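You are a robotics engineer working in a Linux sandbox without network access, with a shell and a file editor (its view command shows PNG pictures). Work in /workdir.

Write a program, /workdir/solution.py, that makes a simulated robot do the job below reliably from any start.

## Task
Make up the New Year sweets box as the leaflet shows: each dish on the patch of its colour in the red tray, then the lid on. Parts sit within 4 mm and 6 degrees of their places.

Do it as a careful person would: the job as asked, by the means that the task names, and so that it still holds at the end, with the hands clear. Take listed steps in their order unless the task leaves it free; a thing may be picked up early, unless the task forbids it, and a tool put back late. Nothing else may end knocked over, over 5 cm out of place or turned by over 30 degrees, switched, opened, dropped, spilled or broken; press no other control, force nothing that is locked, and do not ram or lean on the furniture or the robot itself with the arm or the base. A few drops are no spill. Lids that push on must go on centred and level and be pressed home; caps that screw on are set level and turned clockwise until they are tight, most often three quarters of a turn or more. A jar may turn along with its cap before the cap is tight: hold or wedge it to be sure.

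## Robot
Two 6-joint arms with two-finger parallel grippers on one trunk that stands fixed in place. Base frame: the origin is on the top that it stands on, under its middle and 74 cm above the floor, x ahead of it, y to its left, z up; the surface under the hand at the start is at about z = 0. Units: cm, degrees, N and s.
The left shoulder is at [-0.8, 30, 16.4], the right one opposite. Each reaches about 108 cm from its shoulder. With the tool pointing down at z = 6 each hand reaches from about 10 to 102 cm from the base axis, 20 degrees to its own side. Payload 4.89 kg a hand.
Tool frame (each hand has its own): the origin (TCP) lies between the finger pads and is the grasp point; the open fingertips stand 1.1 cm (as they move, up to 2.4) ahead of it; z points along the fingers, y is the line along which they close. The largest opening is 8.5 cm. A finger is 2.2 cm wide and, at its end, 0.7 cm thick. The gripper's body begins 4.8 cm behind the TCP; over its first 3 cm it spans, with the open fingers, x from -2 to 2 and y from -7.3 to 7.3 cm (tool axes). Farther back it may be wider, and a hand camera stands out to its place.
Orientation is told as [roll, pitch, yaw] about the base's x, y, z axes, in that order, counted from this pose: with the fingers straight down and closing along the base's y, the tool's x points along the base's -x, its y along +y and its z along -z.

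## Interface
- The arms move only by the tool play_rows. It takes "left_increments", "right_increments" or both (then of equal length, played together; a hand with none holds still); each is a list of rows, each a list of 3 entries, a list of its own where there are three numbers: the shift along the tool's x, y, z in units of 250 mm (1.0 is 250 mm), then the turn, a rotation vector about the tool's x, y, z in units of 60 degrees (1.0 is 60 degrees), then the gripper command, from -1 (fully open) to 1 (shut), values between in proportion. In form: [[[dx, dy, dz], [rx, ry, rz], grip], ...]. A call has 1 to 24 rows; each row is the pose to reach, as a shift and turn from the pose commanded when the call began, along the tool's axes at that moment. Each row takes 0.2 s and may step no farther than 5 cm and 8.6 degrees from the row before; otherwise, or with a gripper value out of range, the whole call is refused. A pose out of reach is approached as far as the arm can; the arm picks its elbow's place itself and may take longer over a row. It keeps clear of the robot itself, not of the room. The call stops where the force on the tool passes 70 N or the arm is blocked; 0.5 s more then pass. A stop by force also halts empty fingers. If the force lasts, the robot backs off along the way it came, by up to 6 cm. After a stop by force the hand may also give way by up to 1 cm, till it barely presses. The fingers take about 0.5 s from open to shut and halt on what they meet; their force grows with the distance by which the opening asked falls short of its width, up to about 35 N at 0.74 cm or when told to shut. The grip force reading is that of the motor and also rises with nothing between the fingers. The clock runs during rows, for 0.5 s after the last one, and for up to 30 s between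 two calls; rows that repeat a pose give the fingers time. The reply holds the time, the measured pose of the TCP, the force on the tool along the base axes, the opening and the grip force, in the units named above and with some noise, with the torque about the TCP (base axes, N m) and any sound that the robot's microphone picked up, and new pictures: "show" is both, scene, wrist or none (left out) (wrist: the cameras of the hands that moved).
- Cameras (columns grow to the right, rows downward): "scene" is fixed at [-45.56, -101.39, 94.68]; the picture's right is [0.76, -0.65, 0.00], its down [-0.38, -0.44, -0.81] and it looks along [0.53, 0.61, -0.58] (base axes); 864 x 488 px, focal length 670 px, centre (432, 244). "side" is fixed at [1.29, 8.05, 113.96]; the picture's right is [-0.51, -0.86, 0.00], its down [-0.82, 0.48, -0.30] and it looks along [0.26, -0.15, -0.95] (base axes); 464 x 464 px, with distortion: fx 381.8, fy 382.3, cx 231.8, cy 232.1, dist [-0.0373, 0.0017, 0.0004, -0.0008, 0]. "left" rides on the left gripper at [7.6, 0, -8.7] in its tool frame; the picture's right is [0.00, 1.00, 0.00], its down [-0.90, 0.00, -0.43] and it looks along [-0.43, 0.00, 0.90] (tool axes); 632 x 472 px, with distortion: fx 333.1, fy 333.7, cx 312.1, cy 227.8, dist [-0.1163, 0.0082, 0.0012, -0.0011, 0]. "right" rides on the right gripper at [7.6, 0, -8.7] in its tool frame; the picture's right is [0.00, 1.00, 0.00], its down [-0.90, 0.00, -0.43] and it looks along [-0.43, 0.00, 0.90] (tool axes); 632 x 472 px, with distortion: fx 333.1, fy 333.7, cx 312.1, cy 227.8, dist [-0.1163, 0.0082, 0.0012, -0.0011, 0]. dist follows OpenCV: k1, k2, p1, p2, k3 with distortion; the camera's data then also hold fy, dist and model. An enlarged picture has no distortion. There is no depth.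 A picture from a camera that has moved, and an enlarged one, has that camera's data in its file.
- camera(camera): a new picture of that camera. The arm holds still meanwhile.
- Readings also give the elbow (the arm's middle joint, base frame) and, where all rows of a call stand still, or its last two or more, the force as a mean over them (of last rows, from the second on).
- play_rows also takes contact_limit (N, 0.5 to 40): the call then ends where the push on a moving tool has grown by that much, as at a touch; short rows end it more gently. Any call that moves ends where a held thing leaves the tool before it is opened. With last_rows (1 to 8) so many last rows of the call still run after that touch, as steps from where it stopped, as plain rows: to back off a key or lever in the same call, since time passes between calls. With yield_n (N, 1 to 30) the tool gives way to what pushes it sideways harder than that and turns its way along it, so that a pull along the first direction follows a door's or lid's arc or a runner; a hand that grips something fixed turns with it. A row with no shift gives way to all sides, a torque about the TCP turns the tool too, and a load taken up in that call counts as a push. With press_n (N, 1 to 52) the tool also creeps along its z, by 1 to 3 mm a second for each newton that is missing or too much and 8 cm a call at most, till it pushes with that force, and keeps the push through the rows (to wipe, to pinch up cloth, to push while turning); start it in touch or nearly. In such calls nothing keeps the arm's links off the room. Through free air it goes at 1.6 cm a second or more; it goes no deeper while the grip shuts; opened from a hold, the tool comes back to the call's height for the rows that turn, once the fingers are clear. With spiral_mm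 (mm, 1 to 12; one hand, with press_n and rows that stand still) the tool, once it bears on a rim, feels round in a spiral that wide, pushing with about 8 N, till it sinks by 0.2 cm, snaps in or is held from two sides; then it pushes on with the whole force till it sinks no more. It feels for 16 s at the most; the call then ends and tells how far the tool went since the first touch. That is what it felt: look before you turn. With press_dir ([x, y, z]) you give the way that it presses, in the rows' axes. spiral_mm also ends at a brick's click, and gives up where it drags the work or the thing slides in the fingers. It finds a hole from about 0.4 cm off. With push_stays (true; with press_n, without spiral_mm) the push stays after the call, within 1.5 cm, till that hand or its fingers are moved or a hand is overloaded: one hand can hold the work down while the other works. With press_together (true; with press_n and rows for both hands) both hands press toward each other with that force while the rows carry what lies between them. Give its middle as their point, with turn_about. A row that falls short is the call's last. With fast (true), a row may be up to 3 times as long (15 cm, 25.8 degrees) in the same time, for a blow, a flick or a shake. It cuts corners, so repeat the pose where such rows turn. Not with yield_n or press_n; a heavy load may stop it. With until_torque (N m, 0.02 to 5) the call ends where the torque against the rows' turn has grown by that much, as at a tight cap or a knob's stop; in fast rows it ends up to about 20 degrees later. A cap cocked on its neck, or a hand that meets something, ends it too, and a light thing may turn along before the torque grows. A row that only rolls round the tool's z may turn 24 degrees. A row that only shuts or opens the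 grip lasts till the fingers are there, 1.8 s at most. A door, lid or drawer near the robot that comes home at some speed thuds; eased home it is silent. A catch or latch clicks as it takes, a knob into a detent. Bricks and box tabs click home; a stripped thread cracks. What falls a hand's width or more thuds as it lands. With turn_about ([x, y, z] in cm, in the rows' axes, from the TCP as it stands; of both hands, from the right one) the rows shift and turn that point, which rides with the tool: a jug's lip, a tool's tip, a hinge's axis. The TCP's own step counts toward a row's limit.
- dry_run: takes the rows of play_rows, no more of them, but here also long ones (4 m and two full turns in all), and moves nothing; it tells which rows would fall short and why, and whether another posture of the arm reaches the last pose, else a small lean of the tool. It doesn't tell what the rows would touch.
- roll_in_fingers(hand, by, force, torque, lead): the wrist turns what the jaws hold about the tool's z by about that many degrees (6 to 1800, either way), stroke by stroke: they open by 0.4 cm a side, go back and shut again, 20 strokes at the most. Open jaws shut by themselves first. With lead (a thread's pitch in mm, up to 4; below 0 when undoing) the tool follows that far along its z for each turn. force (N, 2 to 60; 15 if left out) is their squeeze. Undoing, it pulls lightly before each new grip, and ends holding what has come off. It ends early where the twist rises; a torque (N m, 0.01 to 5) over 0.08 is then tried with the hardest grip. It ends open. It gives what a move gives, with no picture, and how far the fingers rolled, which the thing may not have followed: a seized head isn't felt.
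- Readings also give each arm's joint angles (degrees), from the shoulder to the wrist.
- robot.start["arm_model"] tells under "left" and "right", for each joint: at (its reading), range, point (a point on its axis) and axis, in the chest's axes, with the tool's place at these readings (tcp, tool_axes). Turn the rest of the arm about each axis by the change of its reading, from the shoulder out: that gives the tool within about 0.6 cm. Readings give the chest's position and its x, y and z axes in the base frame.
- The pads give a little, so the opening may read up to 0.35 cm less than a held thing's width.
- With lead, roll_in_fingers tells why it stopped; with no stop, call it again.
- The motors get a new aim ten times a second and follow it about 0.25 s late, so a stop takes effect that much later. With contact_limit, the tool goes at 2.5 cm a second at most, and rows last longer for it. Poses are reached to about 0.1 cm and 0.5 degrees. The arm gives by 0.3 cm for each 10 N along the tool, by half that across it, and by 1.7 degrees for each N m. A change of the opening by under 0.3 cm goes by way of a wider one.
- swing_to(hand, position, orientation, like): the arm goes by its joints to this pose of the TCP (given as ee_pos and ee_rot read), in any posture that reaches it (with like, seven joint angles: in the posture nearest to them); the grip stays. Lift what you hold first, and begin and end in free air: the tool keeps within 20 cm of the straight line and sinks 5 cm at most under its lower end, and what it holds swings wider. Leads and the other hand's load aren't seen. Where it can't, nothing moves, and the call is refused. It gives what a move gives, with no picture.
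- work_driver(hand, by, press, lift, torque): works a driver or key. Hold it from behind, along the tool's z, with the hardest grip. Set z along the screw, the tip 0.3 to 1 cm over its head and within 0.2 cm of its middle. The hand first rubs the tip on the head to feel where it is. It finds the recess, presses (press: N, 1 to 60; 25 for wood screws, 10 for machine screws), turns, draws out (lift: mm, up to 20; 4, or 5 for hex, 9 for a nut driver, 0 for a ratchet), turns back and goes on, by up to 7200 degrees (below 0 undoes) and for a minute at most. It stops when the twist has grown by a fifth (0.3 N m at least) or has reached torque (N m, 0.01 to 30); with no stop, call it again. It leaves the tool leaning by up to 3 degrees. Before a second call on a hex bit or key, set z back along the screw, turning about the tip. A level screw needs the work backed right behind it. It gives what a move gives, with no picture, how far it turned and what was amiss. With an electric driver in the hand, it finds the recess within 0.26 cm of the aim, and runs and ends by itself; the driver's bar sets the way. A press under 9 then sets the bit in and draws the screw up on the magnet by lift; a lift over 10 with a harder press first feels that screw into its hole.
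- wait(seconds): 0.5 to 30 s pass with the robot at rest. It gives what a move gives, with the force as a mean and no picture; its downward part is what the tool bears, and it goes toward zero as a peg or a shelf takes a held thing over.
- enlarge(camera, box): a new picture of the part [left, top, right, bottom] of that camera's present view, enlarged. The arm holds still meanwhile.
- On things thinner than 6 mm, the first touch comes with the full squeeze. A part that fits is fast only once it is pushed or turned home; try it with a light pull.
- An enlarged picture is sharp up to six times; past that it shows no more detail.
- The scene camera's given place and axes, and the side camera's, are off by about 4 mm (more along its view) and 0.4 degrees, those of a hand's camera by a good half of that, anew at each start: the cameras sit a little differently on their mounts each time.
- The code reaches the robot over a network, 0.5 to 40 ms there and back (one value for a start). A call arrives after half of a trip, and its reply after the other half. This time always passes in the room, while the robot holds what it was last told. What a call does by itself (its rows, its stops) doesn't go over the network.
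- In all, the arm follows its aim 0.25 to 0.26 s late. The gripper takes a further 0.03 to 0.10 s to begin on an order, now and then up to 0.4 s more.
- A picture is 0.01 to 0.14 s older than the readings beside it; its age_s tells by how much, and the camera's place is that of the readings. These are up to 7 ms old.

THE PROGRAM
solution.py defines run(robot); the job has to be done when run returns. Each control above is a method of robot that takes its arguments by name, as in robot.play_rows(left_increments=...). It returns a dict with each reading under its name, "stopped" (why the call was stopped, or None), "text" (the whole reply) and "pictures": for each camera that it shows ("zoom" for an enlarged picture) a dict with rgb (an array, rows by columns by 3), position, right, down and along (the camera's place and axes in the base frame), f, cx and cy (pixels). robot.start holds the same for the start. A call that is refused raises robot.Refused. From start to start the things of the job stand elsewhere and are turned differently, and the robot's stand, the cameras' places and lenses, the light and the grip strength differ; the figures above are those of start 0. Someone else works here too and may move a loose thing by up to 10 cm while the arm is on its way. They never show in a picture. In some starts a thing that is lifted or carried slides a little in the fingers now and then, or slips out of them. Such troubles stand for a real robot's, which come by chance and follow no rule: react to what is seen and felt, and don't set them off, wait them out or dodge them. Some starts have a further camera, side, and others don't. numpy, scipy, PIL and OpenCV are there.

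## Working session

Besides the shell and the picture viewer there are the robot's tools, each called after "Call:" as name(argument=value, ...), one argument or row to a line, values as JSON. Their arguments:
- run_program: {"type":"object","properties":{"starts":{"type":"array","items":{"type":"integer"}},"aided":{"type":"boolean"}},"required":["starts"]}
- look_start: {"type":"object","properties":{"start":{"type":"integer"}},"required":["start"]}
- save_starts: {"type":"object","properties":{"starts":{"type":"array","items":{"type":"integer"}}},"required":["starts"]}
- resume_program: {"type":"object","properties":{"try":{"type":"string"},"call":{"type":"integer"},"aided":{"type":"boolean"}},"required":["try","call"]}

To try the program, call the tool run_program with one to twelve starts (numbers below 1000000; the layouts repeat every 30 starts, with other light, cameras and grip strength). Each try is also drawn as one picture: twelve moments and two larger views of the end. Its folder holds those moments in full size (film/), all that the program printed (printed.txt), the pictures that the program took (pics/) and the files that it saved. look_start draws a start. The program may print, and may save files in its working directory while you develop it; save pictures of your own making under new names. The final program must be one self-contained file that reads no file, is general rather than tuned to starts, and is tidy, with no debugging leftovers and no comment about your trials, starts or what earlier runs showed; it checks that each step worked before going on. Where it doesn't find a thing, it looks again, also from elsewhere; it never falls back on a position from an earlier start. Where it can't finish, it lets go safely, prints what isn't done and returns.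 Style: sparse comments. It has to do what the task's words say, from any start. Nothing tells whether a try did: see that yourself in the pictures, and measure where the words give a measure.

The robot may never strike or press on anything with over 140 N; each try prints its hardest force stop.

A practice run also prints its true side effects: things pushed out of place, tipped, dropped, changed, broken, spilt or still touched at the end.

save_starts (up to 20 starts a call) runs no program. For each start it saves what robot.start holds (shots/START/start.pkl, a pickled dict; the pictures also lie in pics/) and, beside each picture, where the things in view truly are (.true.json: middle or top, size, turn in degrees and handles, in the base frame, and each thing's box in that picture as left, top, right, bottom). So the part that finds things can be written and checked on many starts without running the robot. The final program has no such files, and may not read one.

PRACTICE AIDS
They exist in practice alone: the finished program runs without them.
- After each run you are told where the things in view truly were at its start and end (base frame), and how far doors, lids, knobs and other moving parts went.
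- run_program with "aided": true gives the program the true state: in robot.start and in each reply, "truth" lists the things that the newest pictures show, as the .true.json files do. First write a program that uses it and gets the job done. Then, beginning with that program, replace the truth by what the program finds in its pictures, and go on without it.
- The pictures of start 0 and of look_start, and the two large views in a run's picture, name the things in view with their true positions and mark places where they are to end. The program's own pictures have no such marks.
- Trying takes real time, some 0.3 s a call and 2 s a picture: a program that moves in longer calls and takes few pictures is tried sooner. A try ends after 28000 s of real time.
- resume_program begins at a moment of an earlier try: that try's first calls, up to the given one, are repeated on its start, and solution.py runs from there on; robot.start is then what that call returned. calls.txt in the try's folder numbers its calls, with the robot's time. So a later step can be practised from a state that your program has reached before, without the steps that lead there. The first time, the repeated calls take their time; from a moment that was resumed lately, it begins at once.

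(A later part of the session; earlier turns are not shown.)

View /tmp/m.png

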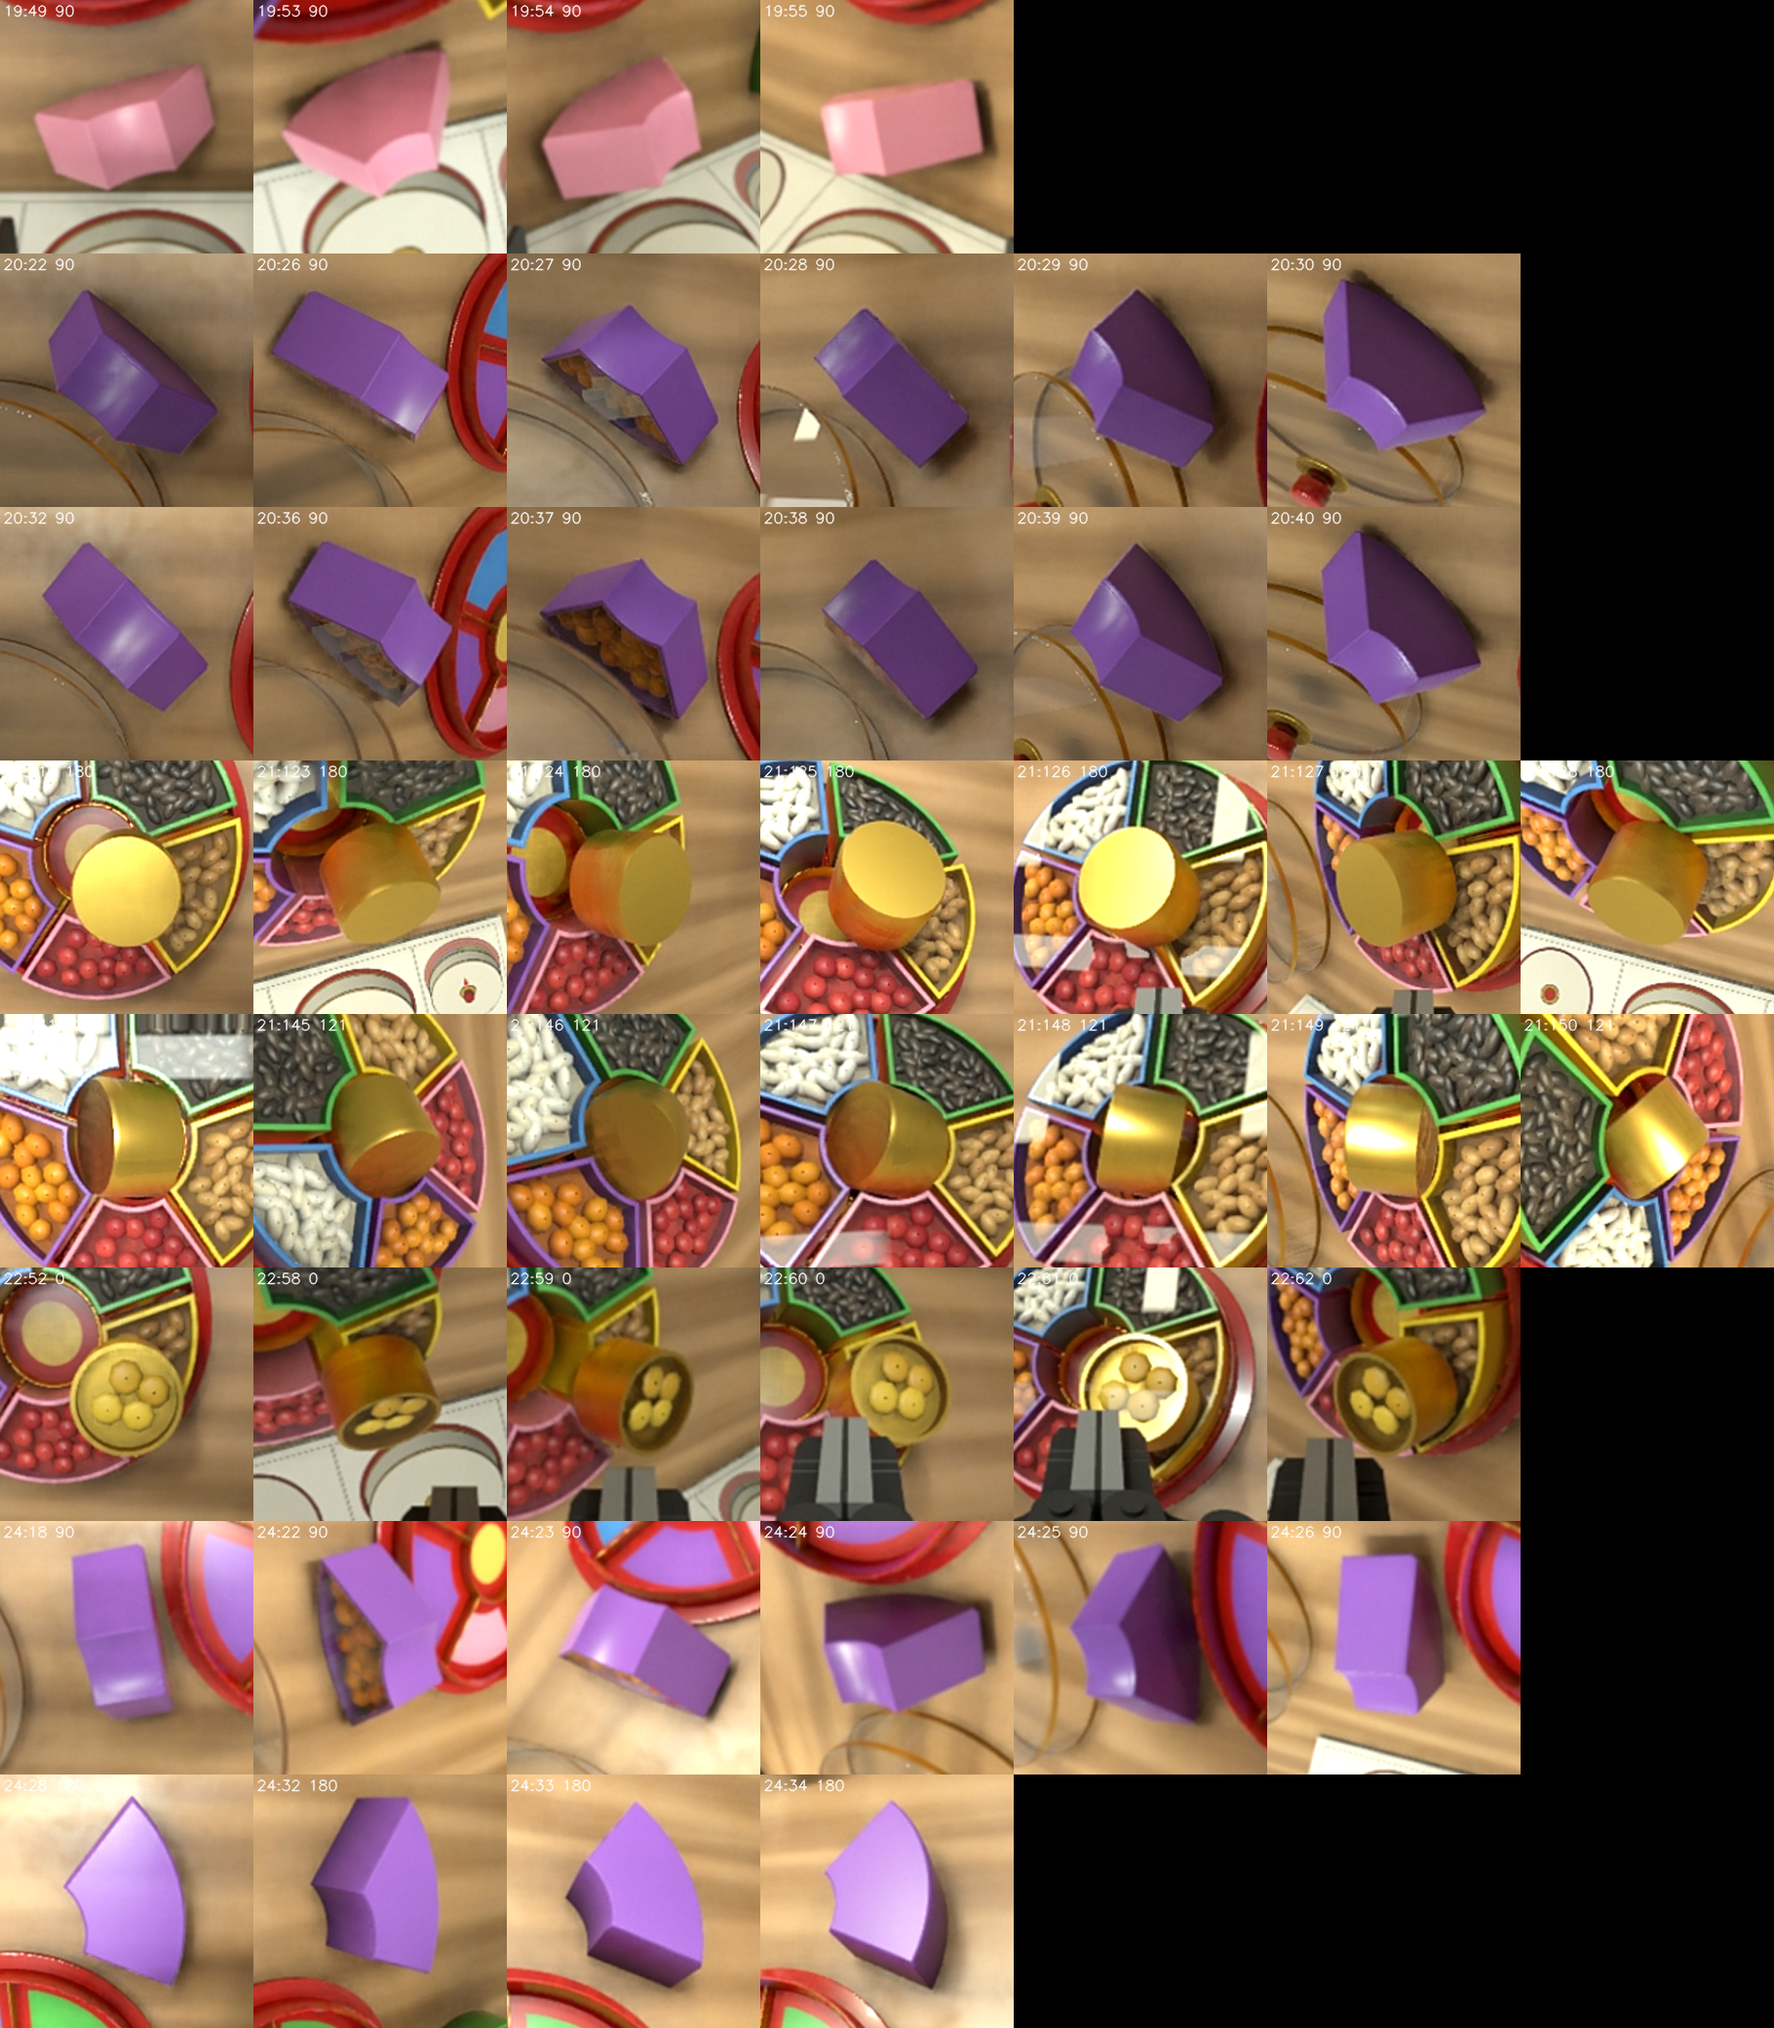

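```bash
cd /workdir && wc -l src/*.py src_old3/*.py && cat mk.sh && cat src/1_common.py
```

```text
   166 src/1_common.py
   481 src/2_vision.py
   326 src/3_motion.py
   557 src/4_job.py
    93 src/dev.py
    25 src/drops.py
     1 src/modes.py
    17 src/probe.py
    14 src/resume.py
    29 src/stub_vision.py
   166 src_old3/1_common.py
   452 src_old3/2_vision.py
   326 src_old3/3_motion.py
   505 src_old3/4_job.py
    93 src_old3/dev.py
    17 src_old3/probe.py
    14 src_old3/resume.py
    29 src_old3/stub_vision.py
  3311 total
#!/bin/bash
cd /workdir; cat src/1_common.py src/2_vision.py src/3_motion.py src/4_job.py "$@" > solution.py; python3 -m py_compile solution.py
"""Makes up the New Year sweets box: five petal dishes, the centre dish, the lid.

Lengths are in cm. Poses are 4x4 matrices in the base frame; a part's frame has its
origin in its underside, and a petal's x axis points away from the tray's centre.
"""
import collections
import functools
import itertools

import cv2
import numpy as np
from scipy.spatial.distance import cdist
from scipy.spatial.transform import Rotation

PETALS = ("purple", "yellow", "pink", "blue", "green")
ROUND = ("centre", "lid")
ORDER = PETALS + ROUND
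CELLS = {"pink": 0, "yellow": 72, "green": 144, "blue": -144, "purple": -72}

DISH_H, RIM_W, CENTRE_R = 3.8, 0.27, 2.9
PETAL_IN, PETAL_MID, PETAL_OUT, PETAL_INSET = 3.47, 6.0, 8.8, 0.3
HALF_CELL = np.radians(36)
TRAY_R, FLOOR_Z, DIVIDER_Z, WALL_R, WALL_Z = 10.3, 0.6, 1.4, 9.25, 2.2
LID_R, LID_H, DISC_R, DISC_Z, KNOB_R, KNOB_Z = 9.8, 4.4, 2.02, 4.8, 1.35, 7.2
CARD_W, CARD_D, CARD_H, CARD_SLOPE = 42.0, 19.3, 26.5, 0.5

DOWN = np.diag([-1.0, 1.0, -1.0, 1.0])
FULL_GAP = 8.5
CAMERA_AT, CAMERA_RAY = np.array([7.6, 0, -8.7]), np.array([-0.2, 0, 0.98])


class Failed(Exception):
    """A step did not work out; it may be tried anew."""


def shift(x=0.0, y=0.0, z=0.0):
    T = np.eye(4)
    T[:3, 3] = x, y, z
    return T


def turn(axes, degrees):
    T = np.eye(4)
    T[:3, :3] = Rotation.from_euler(axes, degrees, degrees=True).as_matrix()
    return T


def twist(v):
    """Pose from a shift and a rotation vector in degrees; a stack of them from a stack."""
    v = np.asarray(v, float)
    T = np.zeros(v.shape[:-1] + (4, 4))
    T[..., :3, :3] = Rotation.from_rotvec(v[..., 3:], degrees=True).as_matrix()
    T[..., :3, 3], T[..., 3, 3] = v[..., :3], 1
    return T


def apply(T, points):
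    """The points moved by a pose, or by each of a stack of poses."""
    origin = T[:3, 3] if T.ndim == 2 else T[:, None, :3, 3]
    return np.asarray(points, float) @ np.swapaxes(T[..., :3, :3], -1, -2) + origin


def wrap(degrees):
    return (degrees + 180) % 360 - 180


def yaw_of(T):
    return np.degrees(np.arctan2(T[1, 0], T[0, 0]))


def tilt_of(T):
    return np.degrees(np.arccos(np.clip(T[2, 2], -1, 1)))


def apart(A, B):
    """Distance and angle between two poses."""
    angle = Rotation.from_matrix(A[:3, :3].T @ B[:3, :3]).magnitude()
    return np.linalg.norm(A[:3, 3] - B[:3, 3]), np.degrees(angle)


def at_height(T, z):
    return shift(z=z - T[2, 3]) @ T


def turned_like(T, other):
    """The same pose of a round thing, turned about its own axis to match the other."""
    return T @ turn("z", yaw_of(np.linalg.inv(T) @ other))


def to_segment(points, a, b):
    d = b - a
    t = np.clip(((points - a) * d).sum(-1) / (d * d).sum(-1), 0, 1)
    return np.linalg.norm(points - a - t[..., None] * d, axis=-1)


def tip_reach(gap):
    """How far the fingertips stand ahead of the TCP."""
    return float(np.interp(gap, [0, 2.5, 4.2, 5.6, 6.8, 8.5], [2.37, 2.4, 2.25, 1.97, 1.66, 1.08]))


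def circle(radius, z, count):
    """Points and outward normals."""
    a = np.arange(count) * 2 * np.pi / count
    normals = np.stack([np.cos(a), np.sin(a), 0 * a], 1)
    return radius * normals + [0, 0, z], normals


def sector(inner, outer, inset, z, step, trim=0.0):
    """Points and outward normals round a fifth of a ring, its sides moved in by inset."""
    points, normals = [], []
    for radius, sign in ((inner, -1), (outer, 1)):
        half = HALF_CELL - np.arcsin(inset / radius) - trim / radius
        a = np.linspace(-half, half, int(2 * half * radius / step) + 2)
        out = np.stack([np.cos(a), np.sin(a), 0 * a], 1)
        points.append(radius * out)
        normals.append(sign * out)
    for sign in (-1, 1):
        along = np.array([np.cos(HALF_CELL), sign * np.sin(HALF_CELL), 0])
        out = np.array([-np.sin(HALF_CELL), sign * np.cos(HALF_CELL), 0])
        r = np.linspace(inner + trim, outer - trim, int((outer - inner) / step) + 2)
        points.append(r[:, None] * along - inset * out)
        normals.append(np.tile(out, (len(r), 1)))
    return np.vstack(points) + [0, 0, z], np.vstack(normals)


@functools.cache
def outline(name, z, step=0.4, inward=0.0, trim=0.0):
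    """Points and outward normals round a part, in its own frame."""
    if name in PETALS:
        points, normals = sector(PETAL_IN + inward, PETAL_OUT - inward,
                                 PETAL_INSET + inward, z, step, trim)
        return points - [PETAL_MID, 0, 0], normals
    radius = (CENTRE_R if name == "centre" else LID_R) - inward
    return circle(radius, z, int(2 * np.pi * radius / step))


def cell_of(name):
    """Where a part belongs, in the tray's frame."""
    floor = shift(z=FLOOR_Z)
    return floor @ turn("z", CELLS[name]) @ shift(PETAL_MID) if name in PETALS else floor


def to_solid(*outside):
    """Distance to a body, from the distances to its faces."""
    outside = np.array(outside)
    return np.linalg.norm(np.maximum(outside, 0), axis=0) + np.minimum(outside.max(0), 0)


def to_thing(name, pose, points):
    x, y, z = np.moveaxis(apply(np.linalg.inv(pose), points), -1, 0)
    r, ends = np.hypot(x, y), np.maximum(z - DISH_H, -z)
    if name in PETALS:
        x = x + PETAL_MID
        r = np.hypot(x, y)
        side = np.abs(y) * np.cos(HALF_CELL) - x * np.sin(HALF_CELL) + PETAL_INSET
        return to_solid(np.maximum(PETAL_IN - r, side), r - PETAL_OUT, ends)
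    if name == "centre":
        return to_solid(r - CENTRE_R, ends)
    if name == "lid":
        return np.minimum(to_solid(r - LID_R, z - LID_H), to_solid(r - 3.0, z - KNOB_Z))
    if name == "tray":
        return np.minimum(to_solid(r - TRAY_R, z - DIVIDER_Z), to_solid(np.abs(r - WALL_R) - 0.4, z - WALL_Z))
    if name == "corner":
        return np.minimum(-x, -y) + 1.5
    face = (CARD_SLOPE * z - x) / np.hypot(1, CARD_SLOPE)
    return to_solid(np.abs(y) - CARD_W / 2, np.maximum(face, z - CARD_H), x - CARD_D) - 1.0
```

```bash
cd /workdir && sed -n 1,420p src/2_vision.py
```

```text
# ---------------------------------------------------------------- pictures

# Each colour is a stretch in the plane (log R/G, log G/B), with a tolerance.
COLOURS = {
    "green": ((-0.22, 0.35), (-0.8, 0.95), 0.17),
    "blue": ((-0.17, -0.12), (-0.9, -0.45), 0.13),
    "purple": ((0.2, -0.3), (0.55, -0.8), 0.14),
    "pink": ((0.28, -0.03), (0.55, 0.0), 0.1),
    "yellow": ((0.12, 0.75), (0.25, 2.4), 0.13),
    "gold": ((0.15, 0.68), (0.4, 1.8), 0.13),
    "red": ((0.75, 0.1), (2.0, 0.3), 0.2),
    "dull gold": ((0.22, 0.85), (0.7, 1.15), 0.16),
    "dull red": ((0.42, 0.08), (2.0, 0.3), 0.12),
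    "wood": ((0.15, 0.25), (0.25, 0.42), 0.06),
    "white": ((-0.03, 0.03), (0.03, 0.12), 0.05),
}
BORDER = 70


def chroma(rgb):
    logs = np.log(rgb + 8.0)
    return logs[..., :2] - logs[..., 1:]


def likeness(hue, colour):
    (x, y), (far_x, far_y), tolerance = COLOURS[colour]
    dx, dy, u, v = far_x - x, far_y - y, hue[..., 0] - x, hue[..., 1] - y
    t = np.clip((u * dx + v * dy) / (dx * dx + dy * dy), 0, 1)
    return np.exp(-np.minimum(((u - t * dx) ** 2 + (v - t * dy) ** 2) / (2 * tolerance ** 2), 12))


def finger_hulls(gap):
    """Convex shapes, in the tool frame, that cover what the hand hides from its camera."""
    y, tip = gap / 2, tip_reach(gap)
    pad = np.array([(1.1, y + 0.15, tip - 0.3), (1.1, y + 0.75, tip - 0.3), (1.0, y + 1.4, tip - 1.3),
                    (1.1, y + 1.4, tip - 3.8), (1.1, y + 0.15, tip - 3.8)])
    link = np.array([(1.3, y + 0.2, tip - 3.9), (1.3, y + 1.8, tip - 3.8), (1.4, 5 + y, -5.3),
                     (1.9, 7.0, -7.0), (1.9, 0.45 * y, -6.5)])
    body = np.array([(2.5, -2.5, -5.9), (2.5, 2.5, -5.9), (2.5, 2.5, -7.5), (2.5, -2.5, -7.5)])
    return pad, link, pad * [1, -1, 1], link * [1, -1, 1], body


class View:
    """A hand camera's picture without its distortion and its colour cast."""

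    def __init__(self, hand, picture, tool, gap, mount):
        self.hand = hand
        self.given = shift(*picture["position"])
        self.given[:3, :3] = np.transpose([picture[axis] for axis in ("right", "down", "along")])
        self.camera = self.given @ twist(mount)
        lens = np.array([[picture["f"], 0, picture["cx"]],
                         [0, picture.get("fy", picture["f"]), picture["cy"]], [0, 0, 1]])
        plain = lens + [[0, 0, BORDER], [0, 0, BORDER], [0, 0, 0]]
        self.focal, self.centre = np.diag(plain)[:2], plain[:2, 2]
        rgb = picture["rgb"].astype(np.float32)
        size = rgb.shape[1] + 2 * BORDER, rgb.shape[0] + 2 * BORDER
        maps = cv2.initUndistortRectifyMap(lens, np.array(picture.get("dist", [0.0] * 5)), None,
                                           plain, size, cv2.CV_32FC1)
        clear = cv2.remap(np.ones(rgb.shape[:2], np.uint8), *maps, cv2.INTER_NEAREST)
        for hull in finger_hulls(gap):
            cv2.fillConvexPoly(clear, cv2.convexHull(self.project(apply(tool, hull)).astype(np.int32)), 0)
        self.clear = cv2.erode(clear, np.ones((5, 5), np.uint8)).astype(np.float32)

        red, blue = np.moveaxis(chroma(rgb[::3, ::3]), -1, 0)
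        wood = (red > 0.08) & (red < 0.4) & (blue > 0.15) & (blue < 0.6)
        if wood.mean() > 0.05:
            rgb *= np.exp(np.float32([0.2 - np.median(red[wood]), 0, np.median(blue[wood]) - 0.33]))
        self.rgb = np.maximum(cv2.remap(rgb, *maps, cv2.INTER_CUBIC, borderMode=cv2.BORDER_REPLICATE), 0)
        self.hue = chroma(cv2.GaussianBlur(self.rgb, (0, 0), 0.8))

    @property
    def eye(self):
        return self.camera[:3, 3]

    def project(self, points, camera=None):
        camera = self.camera if camera is None else camera
        seen = (points - camera[:3, 3]) @ camera[:3, :3]
        return seen[..., :2] / np.maximum(seen[..., 2:], 0.5) * self.focal + self.centre

    def on_level(self, pixels, z):
        """Where the rays through the pixels meet the level z."""
        rays = (np.asarray(pixels, float) - self.centre) / self.focal @ self.camera[:3, :2].T + self.camera[:3, 2]
        return self.eye + rays * (z - self.eye[2]) / np.minimum(rays[..., 2:], -0.05)

    def scale(self, point):
        """Pixels to a cm there."""
        return self.focal[0] / max(1.0, (point - self.eye) @ self.camera[:3, 2])

    def like(self, colour, blur=0.0):
        """How much each pixel, or its surroundings, has the colour."""
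        return colour_map(self, colour, round(blur))


@functools.lru_cache(maxsize=36)
def colour_map(view, colour, blur):
    if blur:
        return np.sqrt(cv2.GaussianBlur(view.like(colour) ** 2, (0, 0), blur))
    if colour == "any":
        return np.max([view.like(name) for name in PETALS], axis=0)
    return likeness(view.hue, colour) * view.clear


def sample(image, pixels):
    """The image's values at an array of pixels."""
    flat = pixels.reshape(len(pixels), -1, 2).astype(np.float32)
    values = cv2.remap(image, flat, None, cv2.INTER_LINEAR)
    return values.reshape(pixels.shape[:-1] + image.shape[2:])


# ---------------------------------------------------------------- what things look like

def colour_of(name):
    return {"centre": "gold", "lid": "red", "tray": "red"}.get(name, name)


@functools.cache
def patch(name, inward=0.0):
    """Points and outward normals round a coloured patch, in the tray's frame."""
    points, normals = sector(4.13 + inward, 7.92 - inward, 1.0 + inward, FLOOR_Z, 0.8, trim=0.45)
    cell = turn("z", CELLS[name])
    return apply(cell, points), apply(cell, normals)


def card_border(side):
    """Points just outside (1) or inside (-1) the lower edges of the leaflet's face."""
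    points = []
    for d in side * np.array([0.5, 1.2, 3.0]):
        up = max(0, -d)
        points += [(CARD_SLOPE * up - max(0, d), y, up) for y in np.linspace(-19, 19, 14)]
        points += [(CARD_SLOPE * z, k * (CARD_W / 2 + d), z) for z in (1, 3, 5, 7, 9) for k in (-1, 1)]
    return np.array(points)


def facing(points, normals, eye):
    return ((eye[..., None, :] - points) * normals).sum(-1) > 0


def lowered(points, normals, eye, drop):
    """The points of a top edge, those on the eye's side moved down the wall."""
    return points - facing(points, normals, eye)[..., None] * [0, 0, drop]


def knob_colours(eyes):
    """The colours of the lid's knob and its disc, which dull in the shadow of a hand close above."""
    return ("dull red", "dull gold") if np.median(np.linalg.norm(eyes, axis=-1)) < 22 else ("red", "gold")


def blotches(name, eyes):
    """(colour, weight, points): where a thing shows a colour, and where it does not."""
    colour = colour_of(name)
    if name == "tray":
        rims = {key: apply(cell_of(key), outline(key, DISH_H, 1.5, RIM_W / 2)[0]) for key in PETALS}
        return [(key, 0.14, points) for key in PETALS for points in (patch(key, 0.6)[0], rims[key])] + [
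            (colour, 0.3, circle(9.6, 1.2, 30)[0]), (colour, -0.3, circle(11.3, 1.2, 30)[0])]
    if name == "leaflet":
        return [("wood", 0.5, card_border(1)), ("wood", -0.5, card_border(-1)), ("white", 0.2, card_border(-1))]
    if name == "lid":
        disc, (red, gold) = circle(1.7, DISC_Z, 16), knob_colours(eyes)
        return [(red, 0.3, circle(0.5, KNOB_Z, 6)[0]),
                (red, 0.4, lowered(*circle(1.1, KNOB_Z, 16), eyes, 1.6)),
                (red, -0.7, lowered(*circle(1.8, KNOB_Z, 16), eyes, KNOB_Z - DISC_Z)),
                (gold, 0.3, disc[0] * np.where(facing(*disc, eyes)[..., None], 1, [-1, -1, 1]))]
    rim, normals = outline(name, DISH_H, 0.9, RIM_W / 2)
    outside = colour, -0.5, lowered(rim + 0.8 * normals, normals, eyes, DISH_H)
    inside = outline(name, DISH_H - 0.5, 0.9, 1.3)[0]
    if name == "centre":
        return [(colour, 0.55, rim), (colour, 0.45, np.vstack([inside, inside * [0.5, 0.5, 1]])), outside]
    return [(colour, 0.75, rim), (colour, 0.25, lowered(rim, normals, eyes, 2.2)), outside, ("any", -0.7, inside)]


def rim_band(name, pose):
    points, normals = outline(name, DISH_H, 0.8, RIM_W / 2, trim=0.5)
    return apply(pose, points), normals @ pose[:3, :3].T, colour_of(name), RIM_W


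def edges(name, eye):
    """(points, normals, colour, width): the borders of colours, and narrow bands of some width."""
    def side(points, normals, near):
        keep = facing(points, normals, eye) == near
        return points[keep], normals[keep]

    if name == "tray":
        out = circle(1, 0, 60)[1]
        profile = np.array([(10.27, 0.05), (10.27, 0.55), (WALL_R, WALL_Z)])
        r, z = profile[np.argmax(profile @ [np.ones(60), (TRAY_R - out @ eye) / eye[2]], axis=0)].T
        spokes = circle(1, 0, 10)[1][1::2].repeat(7, axis=0)
        dividers = spokes * np.tile(np.linspace(4, 8, 7), 5)[:, None] + [0, 0, 1.3]
        return [(*patch(key), key, 0) for key in PETALS] + [
            (*circle(1.96, FLOOR_Z, 12), "gold", 0), (out * r[:, None] + np.outer(z, [0, 0, 1]), out, "red", 0),
            (*circle(3.15, DIVIDER_Z, 18), None, 0.14), (dividers, np.cross([0, 0, 1], spokes), None, 0.14)]
    if name == "lid":
        red, gold = knob_colours(eye)
        return [(*side(*circle(KNOB_R, KNOB_Z - 0.12, 16), False), red, 0),
                (*side(*circle(DISC_R, DISC_Z - 0.08, 24), True), gold, 0),
                (*circle(LID_R - 0.13, LID_H - 0.18, 40), None, 0.22)]
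    foot = side(*outline(name, 0.2, 0.8, trim=0.5), True)
    return [rim_band(name, np.eye(4))] + [(*foot, None, 0)] * (name in PETALS)


# ---------------------------------------------------------------- fitting

def colour_scores(name, view, poses, blur):
    eyes = np.einsum("nji,nj->ni", poses[:, :3, :3], view.eye - poses[:, :3, 3])
    blur = blur * view.scale(np.median(poses[:, :3, 3], axis=0))
    return sum(weight * sample(view.like(colour, blur), view.project(apply(poses, points))).mean(1)
               for colour, weight, points in blotches(name, eyes))


def pivot_of(name):
    return shift(z={"leaflet": 0, "tray": FLOOR_Z, "lid": DISC_Z + 1}.get(name, DISH_H))


def search(name, views, start, spread, count=150):
    """The pose near a start whose colours fit the picture best, by ever finer random trials."""
    random, pivot = np.random.default_rng(0), pivot_of(name)
    poses = start[None]
    for k, blur in enumerate((0.4, 0.3, 0.2, 0.2, 0.1)):
        steps = pivot @ twist(random.uniform(-1, 1, (count, 6)) * spread * 0.6 ** k) @ np.linalg.inv(pivot)
        poses = np.concatenate([poses, poses[np.arange(count) % len(poses)] @ steps])
        scores = sum(colour_scores(name, view, poses, blur) for view in views)
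        poses = poses[np.argsort(-scores)[:count // 30]]
    return poses[0]


def with_tray_at(pose, things):
    """The things with the tray, and what stands in it, moved there."""
    old = things.get("tray", pose)
    inside = [name for name in ORDER if name in things and np.linalg.norm((things[name] - old)[:3, 3]) < 6.8
              and things[name][2, 3] < FLOOR_Z + 0.1]
    return things | {name: pose @ np.linalg.inv(old) @ things[name] for name in inside} | {"tray": pose}


def hidden(points, eye, things):
    """Which points have the tray or a dish between them and the eye."""
    rays = (eye - points) / (eye - points)[:, 2:]
    sights = points[:, None] + rays[:, None] * np.array([0.3, 0.7, 1.2, 2, 2.8, 3.6, 4.6, 6, 7.5, 9])[:, None]
    gaps = [to_thing(name, pose, sights).min(1) for name, pose in things.items()
            if name in PETALS + ("centre", "tray") and np.linalg.norm(pose[:3, 3] - points.mean(0)) < 22]
    return np.min(gaps + [np.ones(len(points))], axis=0) < 0.2


class Profiles:
    """For each short piece of a thing's edges: how far along its normal the picture has such an edge."""

    def __init__(self, name, view, pose, reach, things):
        eye = apply(np.linalg.inv(pose), view.eye)
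        groups = [group for group in edges(name, eye) if len(group[0])]
        if name == "tray":
            things = with_tray_at(pose, things)
            groups += [rim_band(key, cell_of(key)) for key in PETALS
                       if key in things and apart(things[key], pose @ cell_of(key))[0] < 0.5]
        self.pixel = 1 / view.scale(apply(pose, groups[0][0].mean(0)))
        step = self.pixel / 3
        self.offsets = np.arange(-int(reach / step), int(reach / step) + 1) * step
        self.peaks, self.clear = map(np.concatenate, zip(*(self.scan(view, pose, *group) for group in groups)))
        points, normals = (np.vstack([group[k] for group in groups]) for k in (0, 1))
        across = np.cross(np.cross([0, 0, 1], normals), points - eye)
        self.across = across / (across * normals).sum(1, keepdims=True) @ pose[:3, :3].T
        self.points = apply(pose, points)
        self.clear &= ~hidden(self.points, view.eye, {key: at for key, at in things.items() if key != name})
        self.peaks *= self.clear[:, None]
        self.telling = np.concatenate([np.full(len(group[0]), any(group[2:])) for group in groups])

    def scan(self, view, pose, points, normals, colour, width):
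        step = self.offsets[1] - self.offsets[0]
        half = max(4, int(round(width / 2 / step))) if width else 0
        pad = half + 9
        offsets = np.arange(-pad, len(self.offsets) + pad) * step + self.offsets[0]
        along = np.cross([0, 0, 1], normals)[:, None] * np.linspace(-0.24, 0.24, 5)[:, None]
        grid = (points[:, None] + offsets[:, None] * normals[:, None])[:, :, None] + along[:, None]
        pixels = view.project(apply(pose, grid))

        def at(values, k):
            return values[:, pad + k:pad + k + len(self.offsets)]

        def contrast(k):
            change = np.linalg.norm(at(rgb, k + 3) - at(rgb, k - 3), axis=-1)
            return change / (change + 0.25)

        rgb = sample(view.rgb, pixels).mean(2)
        rgb /= rgb.mean((1, 2), keepdims=True) + 10
        clear = sample(view.clear, pixels).min(2) > 0.9
        like = sample(view.like(colour), pixels).mean(2) if colour else np.ones(clear.shape)
        score = (contrast(-half) + contrast(half)) / 2
        peaks = score * (score >= cv2.dilate(score, np.ones((1, 7), np.uint8)))
        peaks *= at(like, 0 if width else -9) * at(clear, -pad) * at(clear, pad)
        peaks[:, [0, -1]] = 0
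        return peaks, clear[:, [len(offsets) // 2 - pad, len(offsets) // 2 + pad]].all(1)

    def jacobian(self, frame):
        """How the offsets change with a twist of the thing in that frame."""
        moments = np.cross(self.points - frame[:3, 3], self.across)
        return np.c_[self.across @ frame[:3, :3], np.radians(moments @ frame[:3, :3])]

    def match(self, expected, width):
        """The offsets of the edges near the expected ones, and how strong they are."""
        weights = self.peaks * np.exp(-0.5 * ((self.offsets - expected[:, None]) / width) ** 2)
        strength = weights.max(1)
        weights = weights ** 3
        return weights @ self.offsets / (weights.sum(1) + 1e-30), strength


def solve(scans, jacobians, sigmas, drift):
    """The change of the unknowns that lays the edges on those found; each strays by about its sigma."""
    change, stiffness = np.zeros(len(sigmas)), 1 / np.square(sigmas)
    for fraction in np.linspace(0, 1, 8):
        left, right = np.diag(stiffness), -stiffness * drift
        for scan, J in zip(scans, jacobians):
            width = (scan.offsets[-1] / 2) ** (1 - fraction) * (1.2 * scan.pixel) ** fraction
            found, strength = scan.match(J @ change, width)
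            weighted = J.T * strength * 4 / width ** 2
            left, right = left + weighted @ J, right + weighted @ found
        change = np.linalg.solve(left, right)
    return change


def refine(name, view, pose, sigmas, things):
    """Fits the thing's edges; returns the pose and a merit, which is over 1 for a true match."""
    drift, pivot = np.zeros(6), pivot_of(name)
    for reach in (0.6, 0.3, 0.2):
        scan = Profiles(name, view, pose, reach + 2 / view.scale(pose[:3, 3]), things)
        J = scan.jacobian(pose @ pivot)
        change = solve([scan], [J], np.maximum(sigmas, 1e-3), drift)
        pose, drift = pose @ pivot @ twist(change) @ np.linalg.inv(pivot), drift + change
    strength = scan.match(J @ change, scan.pixel + 0.03)[1]
    if scan.clear[scan.telling].mean() < (0.08 if name == "tray" else 0.6):
        return pose, 0.0
    colours = max(0.0, colour_scores(name, view, pose[None], 0.05)[0])
    strength = strength[scan.clear & scan.telling].mean()
    if name == "tray":
        return pose, min(strength / 0.27, colours / 0.36)
    return pose, colours ** 2 * strength / (0.14 if name == "centre" else 0.085)


def fit_mounts(views, tray):
    """How the hands' cameras sit and where the tray is, from several views of it, and how well all fits."""
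    columns = {"left": slice(6, 12), "right": slice(12, 18)}
    sigmas = np.r_[2, 2, 0.002, 0.002, 0.002, 5, [0.25, 0.25, 0.25, 0.3, 0.3, 0.3] * 2]
    drift = np.zeros(len(sigmas))
    for reach in (1.0, 0.5, 0.3, 0.3):
        scans, jacobians = [], []
        for view in views:
            view.camera = view.given @ twist(drift[columns[view.hand]])
            scan = Profiles("tray", view, tray, reach, {})
            J = np.zeros((len(scan.points), len(sigmas)))
            J[:, :6], J[:, columns[view.hand]] = scan.jacobian(tray), -scan.jacobian(view.camera)
            scans.append(scan)
            jacobians.append(J)
        change = solve(scans, jacobians, sigmas, drift)
        tray, drift = tray @ twist(change[:6]), drift + change
    strength = np.concatenate([scan.match(J @ change, scan.pixel + 0.03)[1][scan.clear]
                               for scan, J in zip(scans, jacobians)])
    return {hand: drift[part] for hand, part in columns.items()}, tray, strength.mean()


# ---------------------------------------------------------------- finding things

TABLE = np.stack(np.meshgrid(np.arange(-8, 70, 0.8), np.arange(-72, 72, 0.8), 0, indexing="ij"), -1)[:, :, 0]


def seeds(name, view):
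    """The upright poses on the table at which the colours fit best."""
    colour, reach = {"tray": ("gold", 1), "lid": ("red", 1), "centre": ("gold", 2)}.get(name, (name, 7))
    above = sample(view.like(colour, 1.5), view.project(TABLE + pivot_of(name)[:3, 3]))
    places = TABLE[cv2.blur(above, (reach + 1,) * 2) > (0.1 if name in PETALS else 0.4)]
    if not len(places):
        return []
    yaws = [0] if name in ("centre", "lid") else range(0, 360, 20)
    poses = np.concatenate([twist(np.c_[places, np.tile([0, 0, yaw], (len(places), 1))]) for yaw in yaws])
    scores = np.concatenate([colour_scores(name, view, part, 0.4)
                             for part in np.array_split(poses, len(poses) // 3000 + 1)])
    best, least = [], max(0.15, 0.6 * scores.max())
    while len(best) < 4 and scores.max() > least:
        best.append(poses[scores.argmax()])
        scores[np.linalg.norm(poses[:, :2, 3] - best[-1][:2, 3], axis=1) < 2.0] = 0
    return best


def upright(name, pose, things):
    """The pose set level on what is under it, table or tray, with its top kept in place."""
    x, y, _ = (pose @ pivot_of(name))[:3, 3]
    in_tray = name != "tray" and "tray" in things and np.hypot(*(things["tray"][:2, 3] - (x, y))) < TRAY_R - 1
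    return shift(x, y, FLOOR_Z * in_tray) @ turn("z", yaw_of(pose))


def foot_of(name, pose):
    return apply(pose, outline(name, 0.0, 1.0)[0])


def askew(name, pose, things):
    level = upright(name, pose, things)[2, 3]
    return (tilt_of(pose) > 3.2 or pose[2, 3] > level + 0.3) and foot_of(name, pose)[:, 2].max() > level + 0.4


def on_side(pose):
    return tilt_of(pose) > 68


def propped(name, pose, things):
    """Whether a part can stay so, on its side or held up by another thing."""
    foot = foot_of(name, pose)
    gaps = [to_thing(key, at, foot).min() for key, at in things.items() if key != name]
    return foot[:, 2].min() > -0.8 and min(gaps + [foot[:, 2].min()] * int(on_side(pose)), default=9) < 1.0


def blobs(name, view, z):
    """Where the three thickest blobs of a part's colour are, if they are at the height z."""
    above = sample(view.like(colour_of(name), 1.5), view.project(TABLE + [0, 0, z]))
    thick = cv2.GaussianBlur(above, (0, 0), 1.5 if name == "lid" else 3) - cv2.GaussianBlur(above, (0, 0), 7)
    tops = (thick == cv2.dilate(thick, np.ones((7, 7), np.uint8))) & (thick > 0.03)
    return TABLE[tops][np.argsort(-thick[tops])[:3]]


def askew_starts(name, view):
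    """Rough poses of a part: raised off the table, or tipped over towards a camera that looks aslant."""
    starts = [shift(x, y, 2) @ turn("z", yaw) for x, y, _ in blobs(name, view, pivot_of(name)[2, 3] + 2)
              for yaw in range(0, 360, 60 if name in PETALS else 360)]
    attitudes = {"lid": [], "centre": [(0, 45), (0, 70), (0, 90)]}.get(name, [(0, 90), (126, 90), (-126, 90)])
```

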